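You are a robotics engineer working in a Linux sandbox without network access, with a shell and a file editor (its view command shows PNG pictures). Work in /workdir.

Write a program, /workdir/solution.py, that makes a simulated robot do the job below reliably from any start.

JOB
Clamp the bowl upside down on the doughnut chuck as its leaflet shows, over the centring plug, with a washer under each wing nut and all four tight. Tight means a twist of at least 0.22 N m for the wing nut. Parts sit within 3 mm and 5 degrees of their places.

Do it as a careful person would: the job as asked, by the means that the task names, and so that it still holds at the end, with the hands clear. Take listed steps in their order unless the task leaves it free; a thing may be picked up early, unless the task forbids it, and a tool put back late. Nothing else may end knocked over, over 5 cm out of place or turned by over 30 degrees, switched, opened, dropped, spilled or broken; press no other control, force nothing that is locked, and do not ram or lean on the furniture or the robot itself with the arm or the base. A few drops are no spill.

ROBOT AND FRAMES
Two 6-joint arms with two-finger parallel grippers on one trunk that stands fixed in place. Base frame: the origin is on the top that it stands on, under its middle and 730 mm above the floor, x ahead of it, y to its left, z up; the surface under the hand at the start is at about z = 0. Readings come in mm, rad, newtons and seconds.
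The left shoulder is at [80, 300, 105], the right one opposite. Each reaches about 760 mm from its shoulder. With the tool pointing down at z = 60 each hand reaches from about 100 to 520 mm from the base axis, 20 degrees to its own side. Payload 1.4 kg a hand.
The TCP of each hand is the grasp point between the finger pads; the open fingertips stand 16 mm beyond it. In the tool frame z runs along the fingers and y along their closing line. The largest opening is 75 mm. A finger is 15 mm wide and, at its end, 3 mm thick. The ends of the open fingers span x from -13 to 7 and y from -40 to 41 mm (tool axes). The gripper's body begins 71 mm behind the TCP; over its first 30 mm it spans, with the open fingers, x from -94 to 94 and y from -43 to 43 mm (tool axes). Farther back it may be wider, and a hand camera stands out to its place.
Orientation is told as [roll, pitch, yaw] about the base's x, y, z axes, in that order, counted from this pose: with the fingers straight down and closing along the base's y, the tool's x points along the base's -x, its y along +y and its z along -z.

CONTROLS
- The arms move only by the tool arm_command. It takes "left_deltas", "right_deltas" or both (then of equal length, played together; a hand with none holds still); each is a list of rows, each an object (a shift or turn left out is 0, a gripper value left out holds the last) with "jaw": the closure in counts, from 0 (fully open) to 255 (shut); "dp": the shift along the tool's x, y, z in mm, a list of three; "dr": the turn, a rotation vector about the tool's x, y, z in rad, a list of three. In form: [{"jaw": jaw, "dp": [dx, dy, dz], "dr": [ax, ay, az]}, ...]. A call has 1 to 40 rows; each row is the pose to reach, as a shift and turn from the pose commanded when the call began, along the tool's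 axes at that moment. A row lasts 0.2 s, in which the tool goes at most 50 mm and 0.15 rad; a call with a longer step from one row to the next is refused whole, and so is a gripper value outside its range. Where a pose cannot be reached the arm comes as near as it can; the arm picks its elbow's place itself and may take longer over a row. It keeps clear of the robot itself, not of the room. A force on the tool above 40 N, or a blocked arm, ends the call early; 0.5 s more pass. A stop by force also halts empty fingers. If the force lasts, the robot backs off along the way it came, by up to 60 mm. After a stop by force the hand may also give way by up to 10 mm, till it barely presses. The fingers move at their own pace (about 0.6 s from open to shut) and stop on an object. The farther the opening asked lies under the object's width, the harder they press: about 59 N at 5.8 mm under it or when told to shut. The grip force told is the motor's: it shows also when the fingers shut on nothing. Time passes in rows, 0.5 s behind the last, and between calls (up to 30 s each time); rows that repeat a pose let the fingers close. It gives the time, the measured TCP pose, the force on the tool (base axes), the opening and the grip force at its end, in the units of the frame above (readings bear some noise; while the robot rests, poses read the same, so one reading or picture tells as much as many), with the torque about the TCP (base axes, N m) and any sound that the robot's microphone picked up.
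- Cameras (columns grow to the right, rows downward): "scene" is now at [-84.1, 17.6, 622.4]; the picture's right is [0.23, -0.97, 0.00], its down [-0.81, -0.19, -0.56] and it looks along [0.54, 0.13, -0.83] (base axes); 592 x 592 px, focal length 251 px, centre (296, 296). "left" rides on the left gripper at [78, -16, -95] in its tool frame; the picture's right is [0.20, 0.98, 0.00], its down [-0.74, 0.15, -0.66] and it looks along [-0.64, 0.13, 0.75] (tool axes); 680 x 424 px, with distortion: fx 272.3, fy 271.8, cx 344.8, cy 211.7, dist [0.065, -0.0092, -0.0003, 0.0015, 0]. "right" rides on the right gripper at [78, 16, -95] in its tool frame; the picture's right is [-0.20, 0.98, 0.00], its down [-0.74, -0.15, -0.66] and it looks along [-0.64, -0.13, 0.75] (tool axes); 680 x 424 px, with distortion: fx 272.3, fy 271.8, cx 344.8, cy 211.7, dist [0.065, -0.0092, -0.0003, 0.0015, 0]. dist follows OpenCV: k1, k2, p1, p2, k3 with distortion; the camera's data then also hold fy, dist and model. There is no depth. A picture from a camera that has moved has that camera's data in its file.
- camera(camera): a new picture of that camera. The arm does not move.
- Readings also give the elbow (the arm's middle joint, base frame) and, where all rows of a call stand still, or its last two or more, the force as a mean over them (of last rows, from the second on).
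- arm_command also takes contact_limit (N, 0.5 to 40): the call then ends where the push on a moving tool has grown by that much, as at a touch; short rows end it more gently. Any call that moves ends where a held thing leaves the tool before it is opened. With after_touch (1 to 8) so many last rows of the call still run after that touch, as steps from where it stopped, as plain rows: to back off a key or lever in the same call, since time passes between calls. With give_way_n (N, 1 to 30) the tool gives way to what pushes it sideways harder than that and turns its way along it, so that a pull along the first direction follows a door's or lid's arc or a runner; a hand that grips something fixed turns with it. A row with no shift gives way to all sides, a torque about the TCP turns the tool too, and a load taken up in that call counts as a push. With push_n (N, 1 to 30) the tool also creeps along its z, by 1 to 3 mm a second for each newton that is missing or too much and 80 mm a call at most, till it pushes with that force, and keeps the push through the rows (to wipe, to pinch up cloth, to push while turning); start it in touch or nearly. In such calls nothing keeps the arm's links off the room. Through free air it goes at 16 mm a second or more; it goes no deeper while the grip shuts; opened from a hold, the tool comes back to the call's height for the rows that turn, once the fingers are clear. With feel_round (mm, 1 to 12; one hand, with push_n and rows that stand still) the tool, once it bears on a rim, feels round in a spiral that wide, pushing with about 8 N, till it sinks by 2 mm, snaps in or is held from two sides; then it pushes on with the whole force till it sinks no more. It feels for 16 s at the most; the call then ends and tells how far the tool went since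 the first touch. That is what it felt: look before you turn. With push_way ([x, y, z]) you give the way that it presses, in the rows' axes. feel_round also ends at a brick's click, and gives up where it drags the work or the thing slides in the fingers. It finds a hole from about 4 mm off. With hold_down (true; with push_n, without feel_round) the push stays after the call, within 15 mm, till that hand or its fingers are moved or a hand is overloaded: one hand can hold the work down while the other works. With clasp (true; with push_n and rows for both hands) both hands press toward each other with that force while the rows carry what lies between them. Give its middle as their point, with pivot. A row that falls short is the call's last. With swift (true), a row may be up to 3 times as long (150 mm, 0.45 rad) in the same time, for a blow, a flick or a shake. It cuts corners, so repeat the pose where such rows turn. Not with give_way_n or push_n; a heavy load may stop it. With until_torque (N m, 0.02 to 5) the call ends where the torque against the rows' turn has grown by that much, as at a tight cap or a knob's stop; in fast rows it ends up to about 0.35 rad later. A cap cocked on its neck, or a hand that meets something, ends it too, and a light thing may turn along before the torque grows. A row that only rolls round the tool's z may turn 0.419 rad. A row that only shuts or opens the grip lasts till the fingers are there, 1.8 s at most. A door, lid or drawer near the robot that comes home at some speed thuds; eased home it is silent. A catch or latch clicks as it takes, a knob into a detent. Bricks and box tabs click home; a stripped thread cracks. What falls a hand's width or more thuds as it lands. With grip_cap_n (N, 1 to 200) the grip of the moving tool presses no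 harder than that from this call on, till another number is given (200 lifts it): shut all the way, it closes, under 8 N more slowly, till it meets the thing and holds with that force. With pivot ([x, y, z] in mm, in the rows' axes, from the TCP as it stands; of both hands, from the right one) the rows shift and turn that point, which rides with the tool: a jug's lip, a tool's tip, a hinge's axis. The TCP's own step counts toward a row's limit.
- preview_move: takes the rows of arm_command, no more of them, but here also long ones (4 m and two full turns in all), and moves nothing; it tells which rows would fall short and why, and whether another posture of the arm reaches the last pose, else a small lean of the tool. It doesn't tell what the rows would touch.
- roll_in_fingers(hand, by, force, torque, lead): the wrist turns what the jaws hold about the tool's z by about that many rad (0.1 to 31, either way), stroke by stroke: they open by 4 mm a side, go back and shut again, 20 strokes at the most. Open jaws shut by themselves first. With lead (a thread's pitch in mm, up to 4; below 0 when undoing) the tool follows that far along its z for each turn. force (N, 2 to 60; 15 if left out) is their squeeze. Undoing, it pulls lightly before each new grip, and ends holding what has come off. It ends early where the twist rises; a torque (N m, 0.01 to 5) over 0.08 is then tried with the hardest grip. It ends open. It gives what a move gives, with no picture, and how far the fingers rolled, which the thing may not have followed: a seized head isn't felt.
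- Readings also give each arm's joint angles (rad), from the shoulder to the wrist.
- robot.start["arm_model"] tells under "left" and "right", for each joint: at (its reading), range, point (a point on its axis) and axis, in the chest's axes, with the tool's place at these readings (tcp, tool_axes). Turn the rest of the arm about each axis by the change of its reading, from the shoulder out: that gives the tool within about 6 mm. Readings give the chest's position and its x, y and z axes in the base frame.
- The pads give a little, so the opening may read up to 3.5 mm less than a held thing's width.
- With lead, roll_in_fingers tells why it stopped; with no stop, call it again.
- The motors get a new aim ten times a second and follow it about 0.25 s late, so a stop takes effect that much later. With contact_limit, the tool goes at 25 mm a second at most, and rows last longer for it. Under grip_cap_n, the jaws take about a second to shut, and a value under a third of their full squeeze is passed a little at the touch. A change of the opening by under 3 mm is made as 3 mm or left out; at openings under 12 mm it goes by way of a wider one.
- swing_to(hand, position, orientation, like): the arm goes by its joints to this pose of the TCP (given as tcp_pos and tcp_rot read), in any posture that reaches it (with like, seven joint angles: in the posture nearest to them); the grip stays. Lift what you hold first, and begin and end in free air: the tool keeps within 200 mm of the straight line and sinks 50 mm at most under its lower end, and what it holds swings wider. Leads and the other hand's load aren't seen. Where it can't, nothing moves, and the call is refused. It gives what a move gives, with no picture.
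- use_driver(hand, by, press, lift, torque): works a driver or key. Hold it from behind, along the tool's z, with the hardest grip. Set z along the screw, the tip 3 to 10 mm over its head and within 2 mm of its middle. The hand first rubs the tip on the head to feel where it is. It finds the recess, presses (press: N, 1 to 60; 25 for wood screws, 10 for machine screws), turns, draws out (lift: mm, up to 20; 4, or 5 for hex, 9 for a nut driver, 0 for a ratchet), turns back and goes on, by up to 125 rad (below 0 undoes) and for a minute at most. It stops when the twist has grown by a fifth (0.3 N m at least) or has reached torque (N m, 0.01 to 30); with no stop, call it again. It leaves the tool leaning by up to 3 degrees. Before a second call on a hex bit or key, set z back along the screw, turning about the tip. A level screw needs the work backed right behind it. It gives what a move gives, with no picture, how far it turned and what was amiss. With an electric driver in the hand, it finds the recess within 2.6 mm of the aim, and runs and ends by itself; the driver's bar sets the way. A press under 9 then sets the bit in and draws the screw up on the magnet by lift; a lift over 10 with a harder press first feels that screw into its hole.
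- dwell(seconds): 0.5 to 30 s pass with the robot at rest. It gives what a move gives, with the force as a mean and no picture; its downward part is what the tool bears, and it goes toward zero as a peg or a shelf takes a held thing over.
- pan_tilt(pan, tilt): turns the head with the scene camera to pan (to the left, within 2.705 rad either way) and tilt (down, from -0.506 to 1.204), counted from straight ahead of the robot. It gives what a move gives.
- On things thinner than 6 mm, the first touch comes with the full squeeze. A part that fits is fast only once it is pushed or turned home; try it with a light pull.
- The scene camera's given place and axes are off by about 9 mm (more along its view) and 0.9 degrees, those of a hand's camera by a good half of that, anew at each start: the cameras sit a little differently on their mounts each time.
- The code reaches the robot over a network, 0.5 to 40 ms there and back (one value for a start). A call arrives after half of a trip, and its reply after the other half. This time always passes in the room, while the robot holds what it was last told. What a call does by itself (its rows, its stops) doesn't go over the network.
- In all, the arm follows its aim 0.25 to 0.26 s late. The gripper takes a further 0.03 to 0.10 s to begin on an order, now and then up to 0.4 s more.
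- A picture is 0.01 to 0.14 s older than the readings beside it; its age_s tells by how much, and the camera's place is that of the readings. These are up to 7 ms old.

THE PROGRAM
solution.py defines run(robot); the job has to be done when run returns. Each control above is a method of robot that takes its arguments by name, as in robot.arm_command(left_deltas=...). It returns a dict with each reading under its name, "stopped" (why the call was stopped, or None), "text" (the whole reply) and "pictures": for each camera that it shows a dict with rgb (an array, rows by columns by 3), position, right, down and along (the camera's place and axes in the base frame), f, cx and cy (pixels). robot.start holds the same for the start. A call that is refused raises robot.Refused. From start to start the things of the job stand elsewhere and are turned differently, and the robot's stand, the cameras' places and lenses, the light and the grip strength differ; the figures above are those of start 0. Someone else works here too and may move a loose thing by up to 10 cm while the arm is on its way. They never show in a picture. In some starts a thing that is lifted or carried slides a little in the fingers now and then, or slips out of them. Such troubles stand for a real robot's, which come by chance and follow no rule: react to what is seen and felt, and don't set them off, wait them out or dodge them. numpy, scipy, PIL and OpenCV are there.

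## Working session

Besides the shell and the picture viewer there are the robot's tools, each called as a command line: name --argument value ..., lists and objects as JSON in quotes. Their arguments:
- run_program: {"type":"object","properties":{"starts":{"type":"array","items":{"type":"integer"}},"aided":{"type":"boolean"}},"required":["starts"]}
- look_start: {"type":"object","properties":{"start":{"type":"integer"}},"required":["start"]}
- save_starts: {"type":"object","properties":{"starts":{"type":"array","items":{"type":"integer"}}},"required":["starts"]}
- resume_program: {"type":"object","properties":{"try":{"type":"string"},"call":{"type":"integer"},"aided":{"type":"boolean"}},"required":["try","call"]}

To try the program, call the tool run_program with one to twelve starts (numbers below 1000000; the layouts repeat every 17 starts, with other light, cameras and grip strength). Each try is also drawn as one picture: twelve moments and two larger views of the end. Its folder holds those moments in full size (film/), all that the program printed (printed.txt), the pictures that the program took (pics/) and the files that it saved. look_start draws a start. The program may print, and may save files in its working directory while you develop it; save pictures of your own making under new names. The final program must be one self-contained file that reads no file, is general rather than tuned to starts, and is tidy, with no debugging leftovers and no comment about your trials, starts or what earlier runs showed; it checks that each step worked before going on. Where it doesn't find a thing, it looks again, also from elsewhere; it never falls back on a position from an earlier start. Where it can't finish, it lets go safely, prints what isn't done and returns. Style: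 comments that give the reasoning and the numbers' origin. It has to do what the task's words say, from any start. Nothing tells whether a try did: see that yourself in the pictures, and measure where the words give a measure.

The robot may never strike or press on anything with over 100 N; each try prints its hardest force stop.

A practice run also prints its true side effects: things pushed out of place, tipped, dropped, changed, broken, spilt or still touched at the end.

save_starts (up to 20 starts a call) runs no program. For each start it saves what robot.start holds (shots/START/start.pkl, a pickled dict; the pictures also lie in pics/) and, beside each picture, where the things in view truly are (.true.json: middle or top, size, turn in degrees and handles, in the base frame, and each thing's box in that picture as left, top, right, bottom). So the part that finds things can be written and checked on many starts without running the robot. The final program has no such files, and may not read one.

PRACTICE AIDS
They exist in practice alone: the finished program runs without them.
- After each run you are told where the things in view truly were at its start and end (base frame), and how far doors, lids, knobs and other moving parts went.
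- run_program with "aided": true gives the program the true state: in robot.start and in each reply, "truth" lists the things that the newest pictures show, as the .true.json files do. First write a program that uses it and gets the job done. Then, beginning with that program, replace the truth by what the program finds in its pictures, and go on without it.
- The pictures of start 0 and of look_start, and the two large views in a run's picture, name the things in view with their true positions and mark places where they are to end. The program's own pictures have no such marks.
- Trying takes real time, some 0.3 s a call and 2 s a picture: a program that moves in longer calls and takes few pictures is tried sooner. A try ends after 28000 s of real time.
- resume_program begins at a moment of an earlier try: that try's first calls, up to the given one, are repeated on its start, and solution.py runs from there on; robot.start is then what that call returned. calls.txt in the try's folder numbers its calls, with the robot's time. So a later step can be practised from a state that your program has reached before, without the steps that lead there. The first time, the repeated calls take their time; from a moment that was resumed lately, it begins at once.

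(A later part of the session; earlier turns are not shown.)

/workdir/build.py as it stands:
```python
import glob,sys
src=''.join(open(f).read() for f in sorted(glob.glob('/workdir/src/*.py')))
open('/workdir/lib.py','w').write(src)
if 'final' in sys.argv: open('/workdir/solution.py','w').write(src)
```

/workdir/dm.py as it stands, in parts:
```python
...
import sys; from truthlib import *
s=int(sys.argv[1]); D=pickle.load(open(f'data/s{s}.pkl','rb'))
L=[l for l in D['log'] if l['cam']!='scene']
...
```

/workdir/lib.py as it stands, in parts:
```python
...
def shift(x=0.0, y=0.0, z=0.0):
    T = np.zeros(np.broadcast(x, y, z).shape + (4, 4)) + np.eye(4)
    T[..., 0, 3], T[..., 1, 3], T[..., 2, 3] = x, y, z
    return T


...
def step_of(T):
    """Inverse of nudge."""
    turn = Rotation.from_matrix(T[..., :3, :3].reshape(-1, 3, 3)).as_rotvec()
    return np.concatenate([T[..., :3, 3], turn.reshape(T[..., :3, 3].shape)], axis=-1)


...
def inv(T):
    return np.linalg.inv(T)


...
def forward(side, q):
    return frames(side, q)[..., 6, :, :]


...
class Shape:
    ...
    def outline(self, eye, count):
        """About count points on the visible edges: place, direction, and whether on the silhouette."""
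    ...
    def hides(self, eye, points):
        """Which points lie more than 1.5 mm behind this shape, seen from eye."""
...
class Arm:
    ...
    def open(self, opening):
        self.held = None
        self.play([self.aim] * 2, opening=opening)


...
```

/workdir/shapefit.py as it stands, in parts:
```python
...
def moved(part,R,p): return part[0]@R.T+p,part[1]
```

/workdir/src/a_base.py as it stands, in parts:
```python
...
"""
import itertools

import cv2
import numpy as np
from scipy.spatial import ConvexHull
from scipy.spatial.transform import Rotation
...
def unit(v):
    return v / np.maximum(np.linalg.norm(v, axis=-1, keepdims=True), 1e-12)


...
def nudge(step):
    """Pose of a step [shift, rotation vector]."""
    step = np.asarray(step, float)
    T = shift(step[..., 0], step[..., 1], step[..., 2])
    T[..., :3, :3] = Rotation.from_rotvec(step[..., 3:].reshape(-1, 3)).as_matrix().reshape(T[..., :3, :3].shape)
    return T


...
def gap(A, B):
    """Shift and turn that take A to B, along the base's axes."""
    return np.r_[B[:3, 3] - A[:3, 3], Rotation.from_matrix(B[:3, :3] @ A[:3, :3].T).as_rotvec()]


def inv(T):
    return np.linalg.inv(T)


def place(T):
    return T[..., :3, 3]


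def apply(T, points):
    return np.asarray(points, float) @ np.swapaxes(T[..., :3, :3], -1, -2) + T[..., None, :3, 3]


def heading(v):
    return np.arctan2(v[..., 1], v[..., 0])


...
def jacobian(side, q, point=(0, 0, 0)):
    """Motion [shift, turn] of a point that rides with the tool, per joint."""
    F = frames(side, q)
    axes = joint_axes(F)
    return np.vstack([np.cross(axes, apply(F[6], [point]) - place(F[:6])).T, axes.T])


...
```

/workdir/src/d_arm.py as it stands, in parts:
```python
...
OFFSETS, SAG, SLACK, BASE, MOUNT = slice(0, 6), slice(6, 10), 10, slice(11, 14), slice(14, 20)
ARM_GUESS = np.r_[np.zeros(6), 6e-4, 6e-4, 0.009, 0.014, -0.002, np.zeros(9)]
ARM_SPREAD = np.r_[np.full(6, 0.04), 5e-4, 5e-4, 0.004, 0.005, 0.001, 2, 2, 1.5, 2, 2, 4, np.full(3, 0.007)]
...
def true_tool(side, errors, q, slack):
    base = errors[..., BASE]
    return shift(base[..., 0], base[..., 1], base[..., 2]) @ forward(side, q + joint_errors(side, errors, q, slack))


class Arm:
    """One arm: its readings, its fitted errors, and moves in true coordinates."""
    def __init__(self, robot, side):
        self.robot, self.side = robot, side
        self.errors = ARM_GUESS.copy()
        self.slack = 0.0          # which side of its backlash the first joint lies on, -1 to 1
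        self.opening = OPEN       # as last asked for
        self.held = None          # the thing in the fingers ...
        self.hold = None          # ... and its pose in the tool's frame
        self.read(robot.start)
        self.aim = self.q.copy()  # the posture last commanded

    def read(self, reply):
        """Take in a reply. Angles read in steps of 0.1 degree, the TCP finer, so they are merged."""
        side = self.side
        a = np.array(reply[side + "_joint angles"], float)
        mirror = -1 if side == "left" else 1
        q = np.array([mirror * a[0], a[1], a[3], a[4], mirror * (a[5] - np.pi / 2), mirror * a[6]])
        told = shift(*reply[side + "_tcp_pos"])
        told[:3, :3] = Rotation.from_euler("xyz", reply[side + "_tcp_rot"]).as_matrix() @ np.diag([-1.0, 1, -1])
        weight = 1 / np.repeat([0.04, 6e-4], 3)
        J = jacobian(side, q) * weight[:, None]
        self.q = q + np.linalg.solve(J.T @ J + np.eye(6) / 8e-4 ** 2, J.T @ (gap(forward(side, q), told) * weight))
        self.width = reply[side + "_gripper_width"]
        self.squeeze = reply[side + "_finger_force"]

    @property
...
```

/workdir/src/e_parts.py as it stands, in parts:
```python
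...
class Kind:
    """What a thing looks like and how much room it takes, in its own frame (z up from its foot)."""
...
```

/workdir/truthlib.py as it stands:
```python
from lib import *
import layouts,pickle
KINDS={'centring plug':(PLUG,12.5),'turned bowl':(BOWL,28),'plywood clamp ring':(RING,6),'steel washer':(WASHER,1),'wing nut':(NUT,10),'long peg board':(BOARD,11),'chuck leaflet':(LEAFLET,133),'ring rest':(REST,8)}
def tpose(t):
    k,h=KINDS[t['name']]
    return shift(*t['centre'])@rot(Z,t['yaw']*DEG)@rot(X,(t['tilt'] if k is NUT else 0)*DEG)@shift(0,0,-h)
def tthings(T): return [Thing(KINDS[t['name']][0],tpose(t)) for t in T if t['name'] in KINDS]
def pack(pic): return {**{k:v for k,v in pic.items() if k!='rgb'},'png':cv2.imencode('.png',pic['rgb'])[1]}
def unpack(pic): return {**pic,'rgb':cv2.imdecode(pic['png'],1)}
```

View /workdir/view/dm.png

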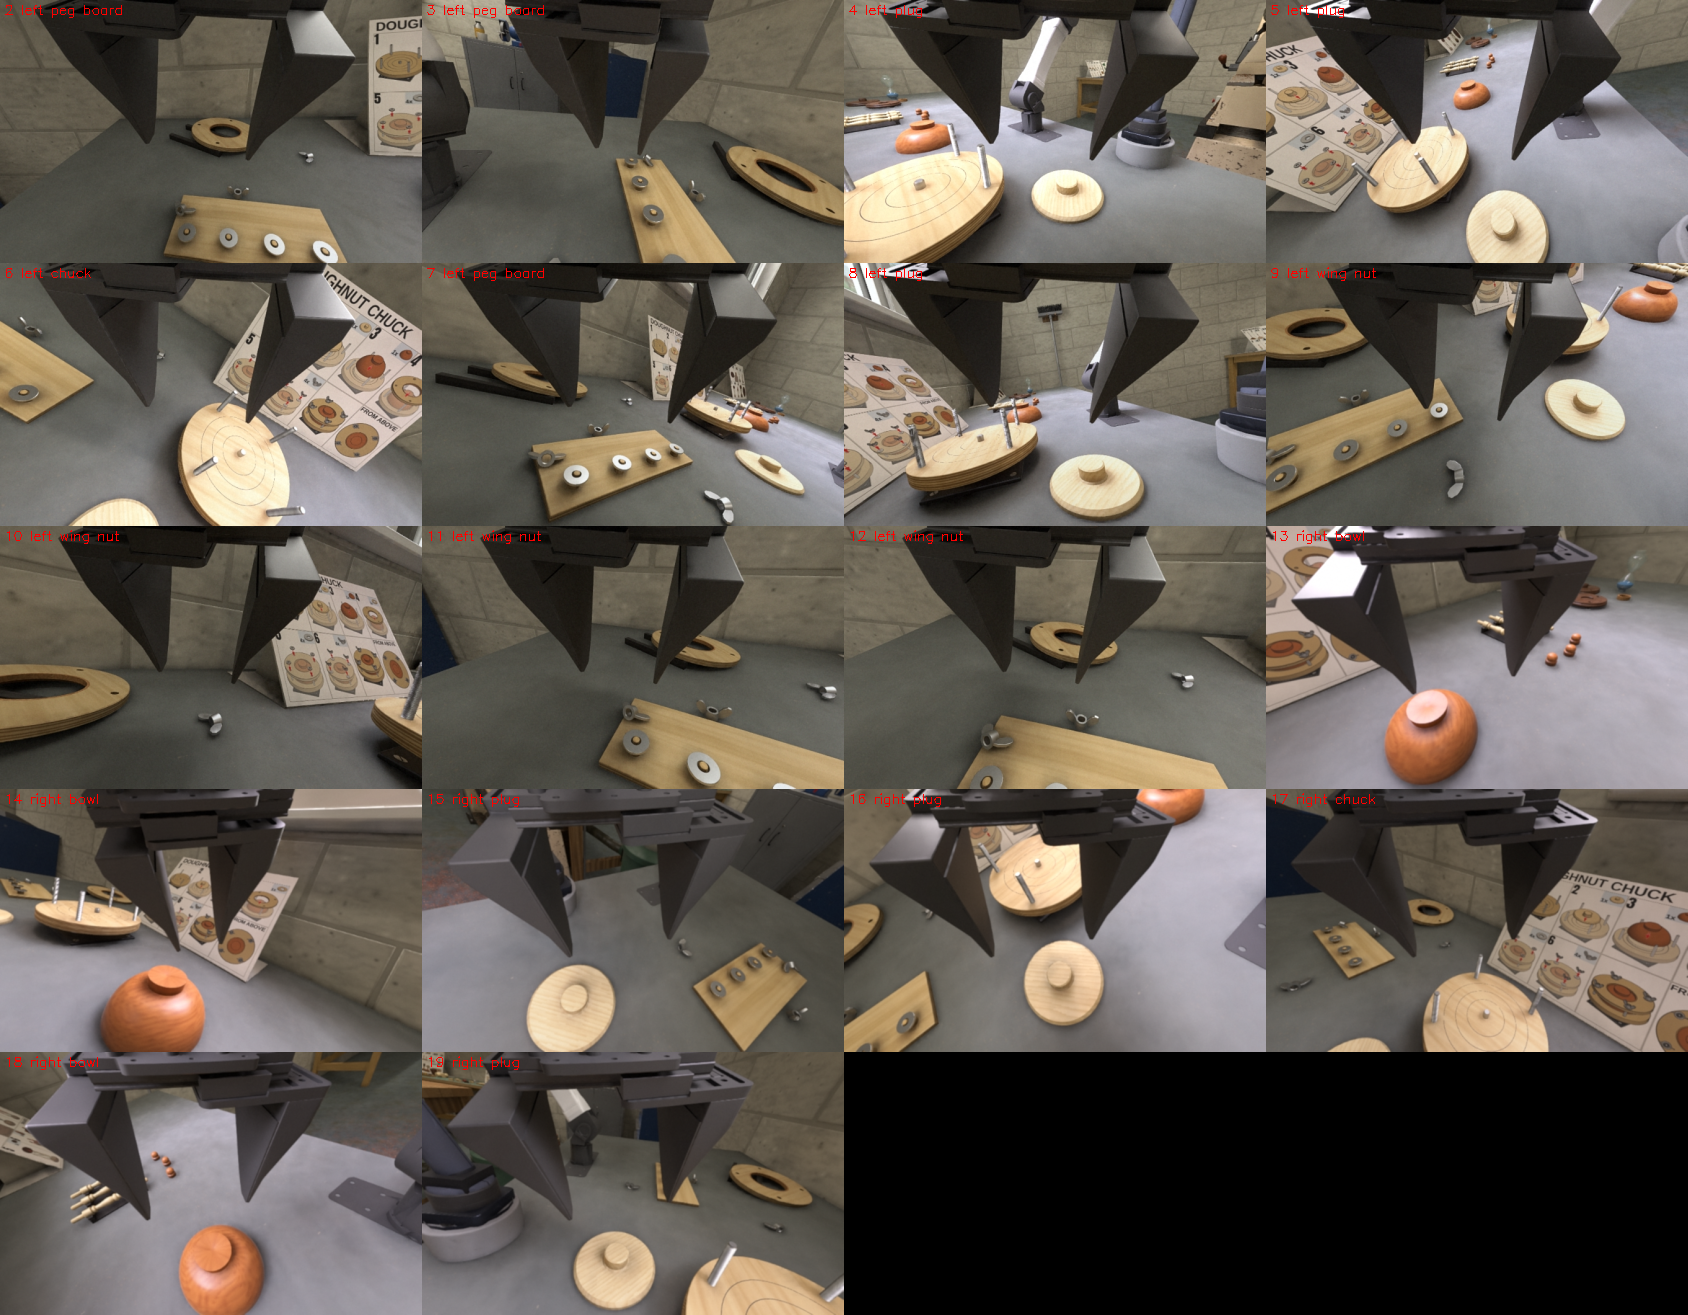

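```bash
cd /workdir && cat > sm.py <<'EOF'
import sys; from truthlib import *
ims=[]
for s in map(int,sys.argv[1:]):
    D=pickle.load(open(f'data/s{s}.pkl','rb'))
    for l in D['log'][:2]:
        im=unpack(l['pic'])['rgb'][:,:,::-1].copy()[60:540]; cv2.putText(im,str(s),(4,14),0,.45,(0,0,255),1); ims.append(im)
while len(ims)%2: ims.append(0*ims[0])
cv2.imwrite('view/sm.png',np.vstack([np.hstack(ims[i:i+2]) for i in range(0,len(ims),2)]))
EOF
python3 sm.py 17 20 31
```

```text
(no output)
```

View /workdir/view/sm.png

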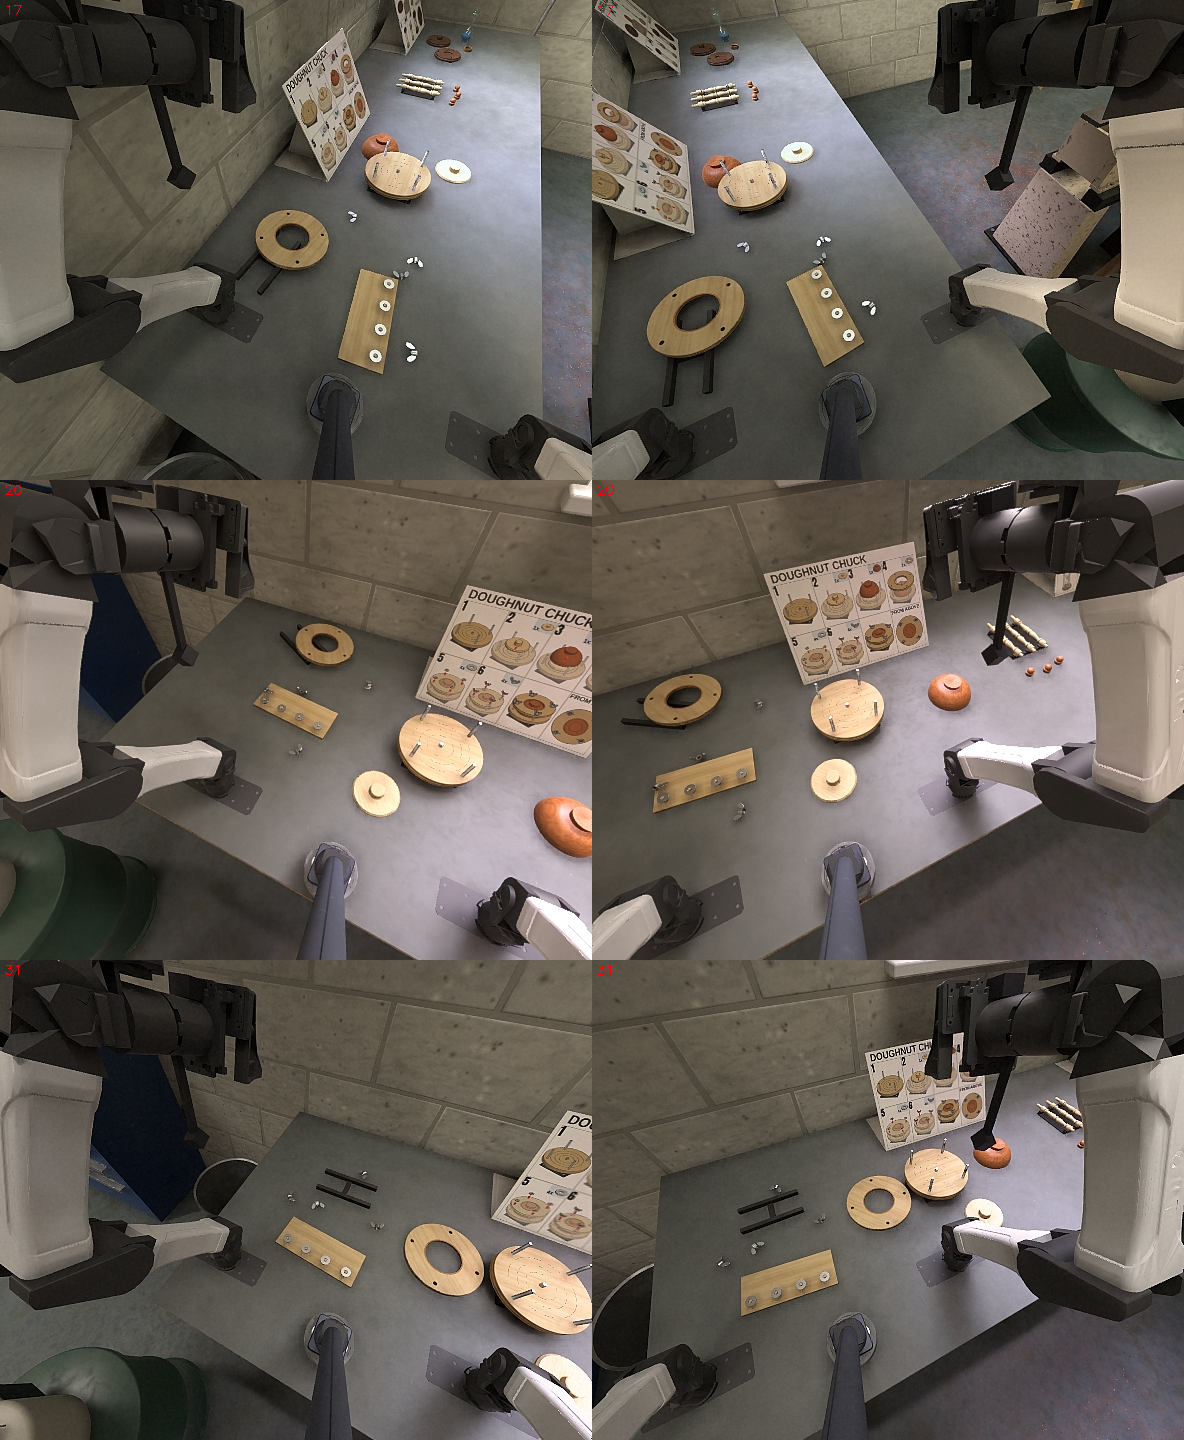

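```bash
cd /workdir && cat > t7.py <<'EOF'
from truthlib import *
np.set_printoptions(precision=4,suppress=True,linewidth=150)
class R: pass
M={'left':[],'right':[]}
for s in range(17,34):
    D=pickle.load(open(f'data/s{s}.pkl','rb'))
    for side in M:
        m=[]
        for l in D['log']:
            if l['cam']==side:
                p=l['pic']; C=shift(*p['position']); C[:3,:3]=np.c_[p['right'],p['down'],p['along']]
                m.append(step_of(inv(forward(side,l['q']))@C))
        M[side].append(np.mean(m,0))
        if s<19: print(s,side,np.mean(m,0),np.std(m,0),p['f'],p['fy'],p['cx'],p['cy'],p['dist'],p['position'],p['right'])
for side in M: print(side,np.mean(M[side],0),np.std(M[side],0))
D=pickle.load(open('data/s20.pkl','rb'))
a=unpack(D['log'][4]['pic'])['rgb'][::-1,::-1,::-1]; b=unpack(D['log'][16]['pic'])['rgb'][::-1,::-1,::-1]
f=lambda im:cv2.resize((255*(im/255.)**.55).astype(np.uint8),None,fx=3,fy=3,interpolation=cv2.INTER_CUBIC)
cv2.imwrite('view/f.png',np.vstack([f(a[:280,90:600]),f(b[:280,30:540])]))
EOF
python3 t7.py
```

```text
17 left [ 78.2081 -16.281  -95.1344  -0.5997  -0.4871   1.3019] [0.3964 0.4485 0.1728 0.0011 0.0014 0.0006] 272.3 271.8 344.8 211.7 [ 0.065  -0.0092 -0.0003  0.0015  0.    ] [282.2 196.2 118.6] [ 0.1577  0.9833 -0.0906]
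17 right [ 77.6318  16.3991 -94.6396  -0.5146  -0.6307   1.6896] [0.2595 0.2506 0.1594 0.0016 0.0011 0.0008] 272.3 271.8 344.8 211.7 [ 0.065  -0.0092 -0.0003  0.0015  0.    ] [ 156.8 -158.7  202.4] [-0.767   0.6393 -0.0538]
18 left [ 76.3291 -15.9904 -93.3658  -0.5995  -0.4879   1.3031] [0.3309 0.8056 0.3808 0.0005 0.0003 0.0005] 272.3 271.8 344.8 211.7 [ 0.065  -0.0092 -0.0003  0.0015  0.    ] [109.3 170.5 221. ] [0.6385 0.769  0.0337]
18 right [ 77.7674  15.6675 -94.4259  -0.5152  -0.6323   1.6891] [0.4656 0.4516 0.142  0.0006 0.0004 0.0003] 272.3 271.8 344.8 211.7 [ 0.065  -0.0092 -0.0003  0.0015  0.    ] [ 302.  -203.2  169.3] [-0.348   0.922   0.1697]
left [ 77.8411 -16.042  -94.7174  -0.5997  -0.4877   1.3034] [0.4336 0.4252 0.3903 0.0006 0.0007 0.0009]
right [ 77.8498  16.0811 -94.6724  -0.5151  -0.6323   1.6896] [0.2479 0.2362 0.1548 0.0006 0.0008 0.0007]
```

View /workdir/view/f.png

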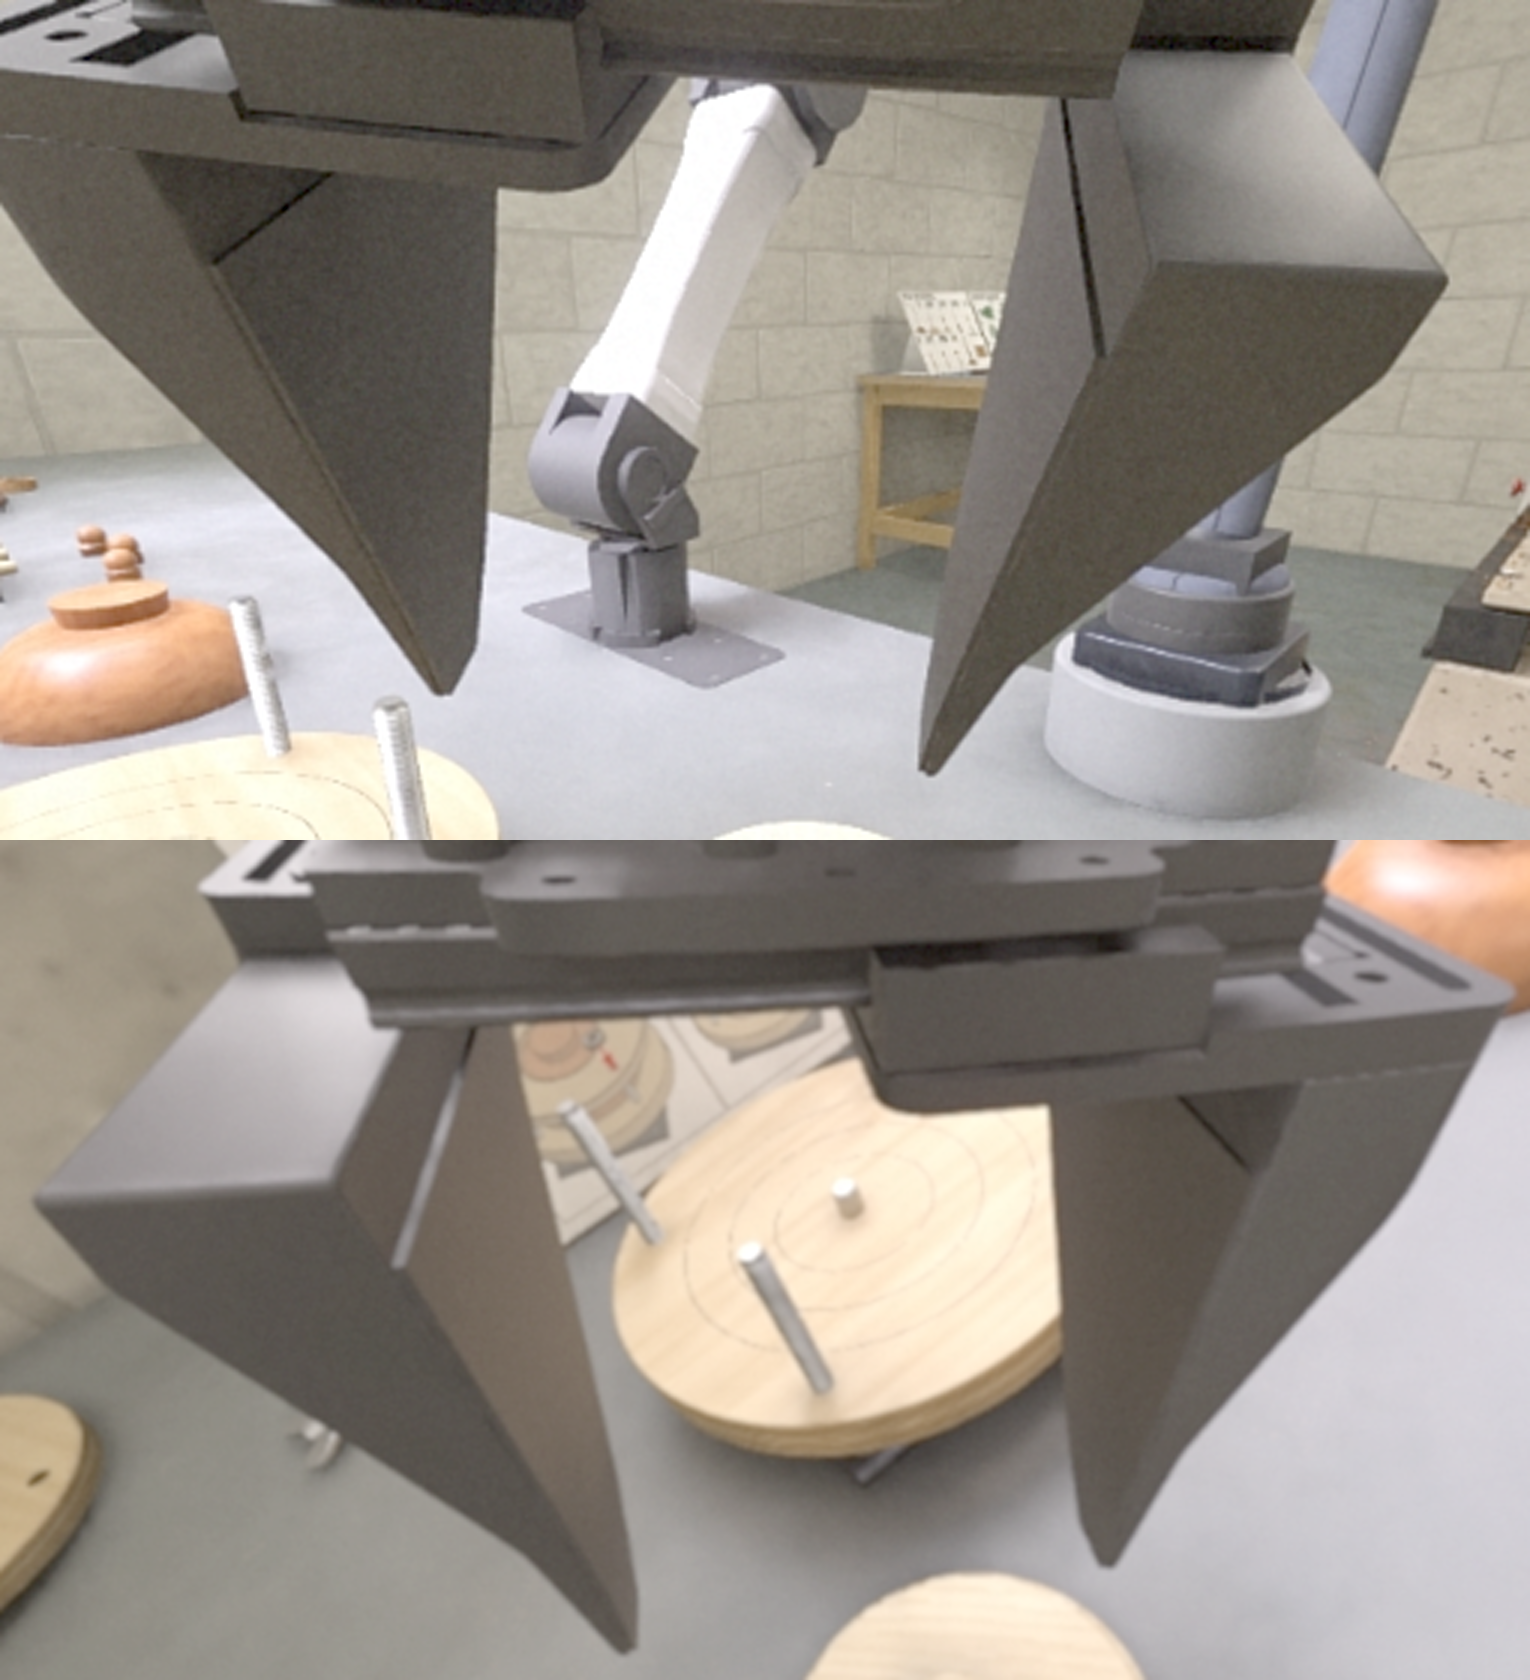

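```bash
cd /workdir && cat > src/g_sight.py <<'EOF'


# ---------------------------------------------------------------- fitting shapes to a picture

Fit = collections.namedtuple("Fit", "pose support shown slope miss")


class View:
    """One picture. All poses here are in its camera's frame."""

    def __init__(self, lab, focal, centre, distortion=(0, 0, 0, 0, 0)):
        self.lab, self.focal, self.centre, self.distortion = lab, np.array(focal), np.array(centre), distortion
        self.size = np.array(lab.shape[1::-1])
        slopes = [cv2.Sobel(lab, -1, 1 - k, k, scale=1 / 8) for k in (0, 1)]
        xx, xy, yy = [(slopes[i] * slopes[j]).sum(2) for i, j in ((0, 0), (0, 1), (1, 1))]
        self.tensor = np.dstack([xx + yy + 1e-6, xx - yy, 2 * xy])
        # Most of a picture is plain, so the median slope is its grain; an edge has to stand out from that.
        self.grain = max(1.0, 2.5 * float(np.sqrt(np.median(xx + yy))))

    @classmethod
    def of(cls, picture):
        lab = cv2.cvtColor(picture["rgb"].astype(np.float32) / 255, cv2.COLOR_RGB2Lab)
        return cls(cv2.GaussianBlur(lab, (0, 0), 0.6) * np.float32([1, 1.5, 1.5]),
                   (picture["f"], picture.get("fy", picture["f"])), (picture["cx"], picture["cy"]),
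                   picture.get("dist", (0, 0, 0, 0, 0)))

    def project(self, points):
        x, y = np.moveaxis(points[..., :2] / np.maximum(points[..., 2:], 1), -1, 0)
        k1, k2, p1, p2, k3 = self.distortion
        r = np.minimum(x * x + y * y, 3.5)  # beyond the picture's corners the polynomial folds back
        gain = 1 + r * (k1 + r * (k2 + r * k3))
        return self.centre + self.focal * np.stack([x * gain + 2 * p1 * x * y + p2 * (r + 2 * x * x),
                                                    y * gain + 2 * p2 * x * y + p1 * (r + 2 * y * y)], axis=-1)

    def shows(self, points, border=3):
        pixels = self.project(points)
        return (points[..., Z] > 20) & (pixels > border).all(-1) & (pixels < self.size - 1 - border).all(-1)

    def motion(self, points, origin):
        """Pixels that points move per step [shift, turn about origin] of their body."""
        moves = np.concatenate([np.broadcast_to(np.eye(3), (len(points), 3, 3)),
                                np.cross(np.eye(3), (points - origin)[:, None])], axis=1)
        return (self.project(points[:, None] + 1e-3 * moves) - self.project(points)[:, None]).swapaxes(1, 2) * 1e3

    def trace(self, shape, pose, blockers, count):
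        """The edges in sight: points, pixels, normals in the picture, weights, and the share in sight."""
        points, along, rim = shape.outline(place(inv(pose)), count)
        points, along = apply(pose, points), along @ pose[:3, :3].T
        seen = self.shows(points)
        for other, at in blockers:
            back = inv(at)
            seen[seen] = ~other.hides(place(back), apply(back, points[seen]))
        points, pixels = points[seen], self.project(points[seen])
        normals = unit(self.project(points + 0.1 * along[seen]) - pixels)[:, ::-1] * [1, -1]
        # A crease between two faces of one colour often does not show, so it counts less.
        return points, pixels, normals, np.where(rim[seen], 1.0, 0.5), seen.sum() / max(len(seen), 1)

    def agreement(self, tensor, cos, sin):
        """0 to 1: is there an edge whose normal's doubled angle has this cosine and sine?"""
        total = tensor[..., 0]
        aligned = np.maximum((tensor[..., 1] * cos + tensor[..., 2] * sin) / total, 0)
        return total / (total + self.grain ** 2) * aligned ** 2

    @functools.cached_property
    def responses(self):
        """For eight directions: is such an edge within a pixel or two? Busy places count less."""
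        maps = [cv2.blur(cv2.dilate(self.agreement(self.tensor, float(np.cos(a)), float(np.sin(a))), None), (3, 3))
                for a in np.arange(8) * np.pi / 4]
        return np.array(maps) - cv2.blur(np.mean(maps, axis=0), (15, 15))

    def match(self, pixels, normals, weights, reach):
        """How well an outline agrees with the picture at each shift of up to reach = (columns, rows)."""
        total, span = np.zeros(2 * reach[::-1] + 1, np.float32), 2 * reach + 1
        directions = np.round(heading(normals) * 8 / np.pi).astype(int) % 8
        corners = np.round(pixels).astype(int) - reach
        lows, highs = np.maximum(corners, 0), np.minimum(corners + span, self.size)
        for k, weight, (x, y), (x0, y0), (x1, y1) in zip(directions, weights.tolist(), corners, lows, highs):
            total[y0 - y:y1 - y, x0 - x:x1 - x] += weight * self.responses[k, y0:y1, x0:x1]
        return total / weights.sum()

    def edges(self, pixels, normals, reach):
        """Along each normal: the distance to the likeliest edge within reach, and how clear it is."""
        steps = np.arange(-reach - 1, reach + 1.01, 0.5)
        lines = pixels[:, None] + steps[:, None] * normals[:, None]
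        profile = sum(cv2.remap(self.lab, (lines + t * normals[:, None, ::-1] * [1, -1]).astype(np.float32), None,
                                cv2.INTER_CUBIC, borderMode=cv2.BORDER_REPLICATE) for t in (-1.2, 0, 1.2))
        slope = np.linalg.norm(profile[:, 2:] - profile[:, :-2], axis=2)
        before, here, after, steps = slope[:, :-2], slope[:, 1:-1], slope[:, 2:], steps[2:-2]
        merit = ((here > before) & (here >= after)) * np.sqrt(here) * np.exp(-(steps / reach) ** 2)
        best = np.arange(len(pixels)), merit.argmax(1)
        offsets = steps[best[1]] + np.clip(0.25 * (after - before)[best] / np.maximum((2 * here - before - after)[best], 1e-6), -0.5, 0.5)
        tensor = cv2.remap(self.tensor, (pixels + offsets[:, None] * normals)[:, None].astype(np.float32), None,
                           cv2.INTER_LINEAR, borderMode=cv2.BORDER_REPLICATE)[:, 0]
        doubled = 2 * heading(normals)
        return offsets, (merit[best] > 0) * self.agreement(tensor, np.cos(doubled), np.sin(doubled))

    def refine(self, kind, pose, guess, spread, blockers):
        """Draw a pose on to the edges near it. The guess, with its covariance, holds what they leave open."""
        prior = np.linalg.inv(spread)
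        for reach in (5, 4, 3, 3, 2, 2, 2):
            points, pixels, normals, weights, shown = self.trace(kind.shape, pose, blockers, 200)
            if len(points) < 12:
                return None
            offsets, clear = self.edges(pixels, normals, reach)
            J = (normals[:, None] @ self.motion(points, place(pose)))[:, 0]
            if not kind.turns:
                J[:, 3:] -= np.outer(J[:, 3:] @ pose[:3, Z], pose[:3, Z])
            # Edges are good to about half a pixel, but points closer than 3 pixels repeat each other.
            density = min(1.0, np.median(np.linalg.norm(pixels[:, None] - pixels, axis=2)) / 90)
            step = np.zeros(6)
            for _ in range(4):
                w = density * weights * clear / 0.5 ** 2 / (1 + ((offsets - J @ step) / (0.3 * reach)) ** 2)
                step = np.linalg.solve(J.T * w @ J + prior, J.T * w @ offsets + prior @ gap(pose, guess))
            pose, offsets = moved(pose, step), offsets - J @ step
        support = np.average(clear * np.exp(-0.5 * offsets ** 2), weights=weights)
        slope, miss = np.split(np.linalg.qr(np.c_[J, offsets] * np.sqrt(w)[:, None], mode="r")[:6], [6], axis=1)
        return Fit(pose, support, shown, slope, miss[:, 0])

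    def locate(self, kind, guesses, spread, blockers, rng, tries=4):
        """The best fit near one of the guesses, or None if too little of the thing can be in sight."""
        root, options = np.linalg.cholesky(spread), []
        for guess in guesses:
            corners = apply(guess, kind.shape.corners[::len(kind.shape.corners) // 30 + 1])
            corners = corners[self.shows(corners, border=-40)]
            if not len(corners):
                continue
            # Sliding the outline covers 16 pixels either way. What else is open takes random poses.
            moves = self.motion(corners, place(guess))
            slide = moves.mean(0)
            sizes = np.linalg.svd((moves @ root).reshape(-1, 6), compute_uv=False) / np.sqrt(len(corners))
            count = int(min(300, np.maximum(sizes / [5, 5, 0.8, 0.8, 0.8, 0.8][:len(sizes)], 1).prod()))
            across = slide @ spread @ slide.T + np.eye(2)
            reach = np.minimum(3.5 * np.sqrt(np.diag(across)), 16).astype(int)
            for step in np.vstack([np.zeros(6), rng.normal(0, 1.2, (count - 1, 6)) @ root.T]):
                _, pixels, normals, weights, shown = self.trace(kind.shape, moved(guess, step), blockers, 90)
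                if shown > 0.25 and len(pixels) > 10:
                    _, score, _, at = cv2.minMaxLoc(self.match(pixels, normals, weights, reach))
                    step = step + spread @ slide.T @ np.linalg.solve(across, at - reach)
                    options.append((score * min(1, 0.5 + shown), moved(guess, step), guess))
        fits = []
        for _, pose, guess in sorted(options, key=lambda o: -o[0])[:tries]:
            fit = self.refine(kind, pose, guess, spread, blockers)
            if fit is not None:
                doubt = np.sum(np.linalg.solve(root, gap(guess, fit.pose)) ** 2)
                fits.append((fit.support * min(1, 0.5 + fit.shown) - 0.003 * doubt, fit))
        return max(fits, key=lambda f: f[0])[1] if fits else None
EOF
cat > src/h_calib.py <<'EOF'


# ---------------------------------------------------------------- calibration

HEAD_SPREAD = np.r_[5, 5, 9, np.full(3, 0.012)]  # the scene camera sits about 9 mm and 0.9 degrees off


def turned(T):
    """Takes steps from the axes of T to those it is given in."""
    return np.kron(np.eye(2), T[:3, :3])


def camera_pose(picture):
    T = shift(*picture["position"])
    T[:3, :3] = Rotation.from_matrix(np.c_[picture["right"], picture["down"], picture["along"]]).as_matrix()
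    return T


class Site:
    """The pose of a thing for as long as nothing moves it, and what was expected of it."""

    def __init__(self, pose, spread):
        self.pose, self.guess, self.spread = pose, pose, np.array(spread, float)


class Eye:
    """Where a camera was for one picture, as a function of the errors that are being fitted."""

    def __init__(self, picture, arm=None):
        self.told, self.name = camera_pose(picture), arm.side if arm else "scene"
        if arm:
            self.q, self.slack, self.mount = arm.q, arm.slack, arm.mount

    def on_tool(self, errors):
        return self.mount @ nudge(errors[..., MOUNT])

    def pose(self, errors):
        if self.name == "scene":
            return self.told @ nudge(errors)
        return true_tool(self.name, errors, self.q, self.slack) @ self.on_tool(errors)


def with_slopes(function, errors):
    """A pose that depends on the errors, and its steps per error along its own axes."""
    poses = function(errors + 1e-5 * np.eye(len(errors) + 1, len(errors), -1))
    return poses[0], step_of(inv(poses[0]) @ poses[1:]).T / 1e-5


class Calibration:
    """Fits the errors of both arms and of all cameras, and the places of things, to all sightings.

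    The hands truly lie centimetres from where they are read, but always by the same rule, so a
    thing seen from many postures tells that rule. A sighting's site is None for the fingers.
    """

    def __init__(self, arms):
        self.errors = {"left": arms["left"].errors, "right": arms["right"].errors, "scene": np.zeros(6)}
        self.spans = {"left": slice(0, 20), "right": slice(20, 40), "scene": slice(40, 46)}
        self.sightings = []
        self.spread = np.diag(np.r_[ARM_SPREAD, ARM_SPREAD, HEAD_SPREAD] ** 2)

    def add_site(self, pose, spread):
        site = Site(pose, spread)
        self.spans[site] = slice(len(self.spread), len(self.spread) + 6)
        self.spread = block_diag(self.spread, np.diag(site.spread ** 2))
        return site

    def camera(self, eye, on_tool=False):
        return with_slopes(eye.on_tool if on_tool else eye.pose, self.errors[eye.name])

    def relative(self, eye, camera, pose, site):
        """A pose in the camera's frame, and its steps per unknown."""
        T, slopes = inv(camera[0]) @ pose, camera[1]
        J = np.zeros((6, len(self.spread)))
        J[:, self.spans[eye.name]] = -slopes
        J[:3, self.spans[eye.name]] += np.cross(place(T), slopes[3:].T).T
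        if site is not None:
            J[:, self.spans[site]] = turned(camera[0]).T
        return T, J

    @staticmethod
    def floor(eye, kind, T):
        """What no fit explains: play in the arm, and edges that blur by a quarter of a pixel."""
        sight, blur = place(T), 0.25 / 270 * np.linalg.norm(place(T)) / kind.shape.radius
        play = 1.5 if eye.name == "scene" else 0.25 + 0.001 * np.linalg.norm(sight)
        return block_diag(play ** 2 * np.eye(3) + blur ** 2 * np.outer(sight, sight), (0.003 + 1.5 * blur) ** 2 * np.eye(3))

    def expect(self, eye, kind, pose, site=None):
        """Where a thing should show in a picture, with the covariance."""
        T, J = self.relative(eye, self.camera(eye, kind is FINGERS), pose, site)
        return T, J @ self.spread @ J.T + self.floor(eye, kind, T)

    def add(self, eye, kind, site, fit):
        whiten = np.linalg.inv(np.linalg.cholesky(np.eye(6) + fit.slope @ self.floor(eye, kind, fit.pose) @ fit.slope.T))
        self.sightings.append((eye, site, fit.pose, whiten @ fit.slope, whiten @ fit.miss))

    def adjust(self, rounds=2):
        sites = [key for key in self.spans if isinstance(key, Site)]
        prior = np.concatenate([ARM_SPREAD, ARM_SPREAD, HEAD_SPREAD] + [site.spread for site in sites]) ** -2.0
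        for count in range(rounds):
            pull = np.concatenate([ARM_GUESS - self.errors["left"], ARM_GUESS - self.errors["right"], -self.errors["scene"]]
                                  + [gap(site.pose, site.guess) for site in sites])
            camera = functools.lru_cache(None)(self.camera)
            slopes, misses = [], []
            for eye, site, seen, slope, miss in self.sightings:
                T, J = self.relative(eye, camera(eye, site is None), site.pose if site else np.eye(4), site)
                slopes.append(slope @ J)
                misses.append(miss - slope @ gap(seen, T))
            J, misses, step = np.vstack(slopes), np.concatenate(misses), None
            for _ in range(4):
                # A sighting that the others contradict loses its say.
                w = 1.0 if step is None else np.repeat(1 / (1 + ((misses - J @ step).reshape(-1, 6) ** 2).sum(1) / 16), 6)
                normal = J.T * w @ J + np.diag(prior)
                step = np.linalg.solve(normal, J.T * w @ misses + prior * pull)
            for name, errors in self.errors.items():
                errors += step[self.spans[name]]
            for site in sites:
                site.pose = moved(site.pose, step[self.spans[site]])
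        self.spread = np.linalg.inv(normal)
        self.residuals = np.linalg.norm((misses - J @ step).reshape(-1, 6), axis=1)
EOF
python3 - <<'EOF'
import re
p='/workdir/src/a_base.py'; s=open(p).read()
s=s.replace("import itertools\n","import collections\nimport functools\nimport itertools\n").replace("from scipy.spatial import ConvexHull","from scipy.linalg import block_diag\nfrom scipy.spatial import ConvexHull")
s=s.replace('''def inv(T):''','''def moved(T, step):
    """T after such a shift and turn."""
    out = nudge(step) @ T
    out[:3, 3] = T[:3, 3] + step[:3]
    return out


def inv(T):''')
open(p,'w').write(s)
p='/workdir/src/d_arm.py'; s=open(p).read()
s=s.replace('''        self.aim = self.q.copy()  # the posture last commanded
''','''        self.aim = self.q.copy()  # the posture last commanded
        self.mount = inv(forward(side, self.q)) @ camera_pose(robot.start["pictures"][side])
''')
s=s.replace('''        weight = 1 / np.repeat([0.04, 6e-4], 3)
        J = jacobian(side, q) * weight[:, None]
        self.q = q + np.linalg.solve(J.T @ J + np.eye(6) / 8e-4 ** 2, J.T @ (gap(forward(side, q), told) * weight))
        self.width = reply[side + "_gripper_width"]
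        self.squeeze = reply[side + "_finger_force"]
''','''        self.merge(q, 8e-4, told, 6e-4)
        self.width = reply[side + "_gripper_width"]
        self.squeeze = reply[side + "_finger_force"]

    def merge(self, q, q_noise, told, turn_noise):
        weight = 1 / np.repeat([0.04, turn_noise], 3)
        J = jacobian(self.side, q) * weight[:, None]
        self.q = q + np.linalg.solve(J.T @ J + np.eye(6) / q_noise ** 2, J.T @ (gap(forward(self.side, q), told) * weight))

    def photograph(self):
        """A picture of the hand's camera. Its place tells where the arm has crept to since the last reply."""
        picture = self.robot.camera(camera=self.side)["pictures"][self.side]
        self.merge(self.q, 3e-3, camera_pose(picture) @ inv(self.mount), 2e-4)
        return picture
''')
open(p,'w').write(s)
p='/workdir/src/e_parts.py'; s=open(p).read()
s+='''FINGERS = Kind("fingers", None, [], turns=1)
'''
open(p,'w').write(s)
EOF
python3 build.py; cat > t8.py <<'EOF'
from truthlib import *
np.set_printoptions(precision=3,suppress=True,linewidth=170)
def load(s):
    D=pickle.load(open(f'data/s{s}.pkl','rb'))
    class R: start={**D['start'],'pictures':D['pics']}
    return D,R
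for s in (17,18,19,20):
    D,R=load(s)
    print([step_of(Arm(R,side).mount) for side in ('left','right')])
print(D['truth'])
EOF
python3 t8.py
```

```text
[array([ 78.729, -15.873, -94.83 ,  -0.598,  -0.488,   1.303]), array([ 77.782,  16.533, -94.684,  -0.513,  -0.632,   1.687])]
[array([ 75.67 , -16.217, -93.339,  -0.599,  -0.488,   1.302]), array([ 77.47 ,  15.431, -94.566,  -0.516,  -0.633,   1.689])]
[array([ 78.599, -17.133, -94.512,  -0.599,  -0.488,   1.302]), array([ 78.537,  16.133, -94.861,  -0.516,  -0.632,   1.688])]
[array([ 78.728, -16.711, -94.771,  -0.598,  -0.486,   1.301]), array([ 78.121,  16.362, -94.691,  -0.513,  -0.63 ,   1.688])]
[{'name': 'centring plug', 'centre': [198.0, -36.0, 13.0], 'size': [107.0, 107.0, 25.0], 'yaw': -139.0, 'tilt': 0, 'foot_top_z': [0.0, 25.0]}, {'name': 'turned bowl', 'centre': [306.0, -425.0, 28.0], 'size': [123.0, 123.0, 56.0], 'yaw': -10.0, 'tilt': 0, 'foot_top_z': [0.0, 56.0]}, {'name': 'plywood clamp ring', 'centre': [603.0, 261.0, 17.0], 'size': [190.0, 190.0, 12.0], 'yaw': -151.0, 'tilt': 7, 'foot_top_z': [-2.0, 36.0], 'box': [238, 221, 366, 328]}, {'name': 'steel washer', 'centre': [314.0, 321.0, 19.0], 'size': [23.0, 23.0, 2.0], 'yaw': -95.0, 'tilt': 0, 'foot_top_z': [18.0, 21.0], 'box': [410, -4, 429, 0]}, {'name': 'steel washer', 'centre': [310.0, 265.0, 19.0], 'size': [23.0, 23.0, 2.0], 'yaw': -95.0, 'tilt': 0, 'foot_top_z': [18.0, 21.0]}, {'name': 'steel washer', 'centre': [305.0, 210.0, 19.0], 'size': [23.0, 23.0, 2.0], 'yaw': -95.0, 'tilt': 0, 'foot_top_z': [18.0, 21.0]}, {'name': 'steel washer', 'centre': [300.0, 154.0, 19.0], 'size': [23.0, 23.0, 2.0], 'yaw': -95.0, 'tilt': 0, 'foot_top_z': [18.0, 21.0]}, {'name': 'wing nut', 'centre': [217.0, 177.0, 6.0], 'size': [39.0, 15.0, 20.0], 'yaw': 155.0, 'tilt':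 96, 'foot_top_z': [-2.0, 15.0]}, {'name': 'wing nut', 'centre': [503.0, 81.0, 6.0], 'size': [39.0, 15.0, 20.0], 'yaw': -175.0, 'tilt': 96, 'foot_top_z': [-2.0, 15.0], 'box': [53, 166, 100, 205]}, {'name': 'wing nut', 'centre': [356.0, 335.0, 14.0], 'size': [39.0, 15.0, 20.0], 'yaw': 65.0, 'tilt': 115, 'foot_top_z': [3.0, 25.0], 'box': [386, 38, 440, 91]}, {'name': 'wing nut', 'centre': [394.0, 245.0, 10.0], 'size': [39.0, 15.0, 20.0], 'yaw': -97.0, 'tilt': 0, 'foot_top_z': [0.0, 20.0], 'box': [240, 80, 300, 113]}, {'name': 'long peg board', 'centre': [331.0, 235.0, 11.0], 'size': [220.0, 92.0, 22.0], 'yaw': -95.0, 'tilt': 0, 'foot_top_z': [0.0, 22.0], 'box': [39, -12, 458, 109]}, {'name': 'chuck leaflet', 'centre': [608.0, -266.0, 133.0], 'size': [420.0, 193.0, 265.0], 'yaw': -91.0, 'tilt': 0, 'foot_top_z': [0.0, 265.0], 'box': [-14, 262, 25, 301]}, {'name': 'ring rest', 'centre': [584.0, 328.0, 8.0], 'size': [170.0, 82.0, 16.0], 'yaw': -121.0, 'tilt': 0, 'foot_top_z': [0.0, 16.0], 'box': [263, 213, 411, 317]}, {'name': 'turned spindle', 'centre': [413.0, -700.0, 21.0], 'size': [18.0, 18.0, 177.0], 'yaw': -90.0, 'tilt': 90, 'foot_top_z': [12.0, 30.0]}, {'name': 'acorn finial', 'centre': [267.0, -686.0, 13.0], 'size': [21.0, 21.0, 25.0], 'yaw': -90.0, 'tilt': 0, 'foot_top_z': [0.0, 25.0]}]
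```

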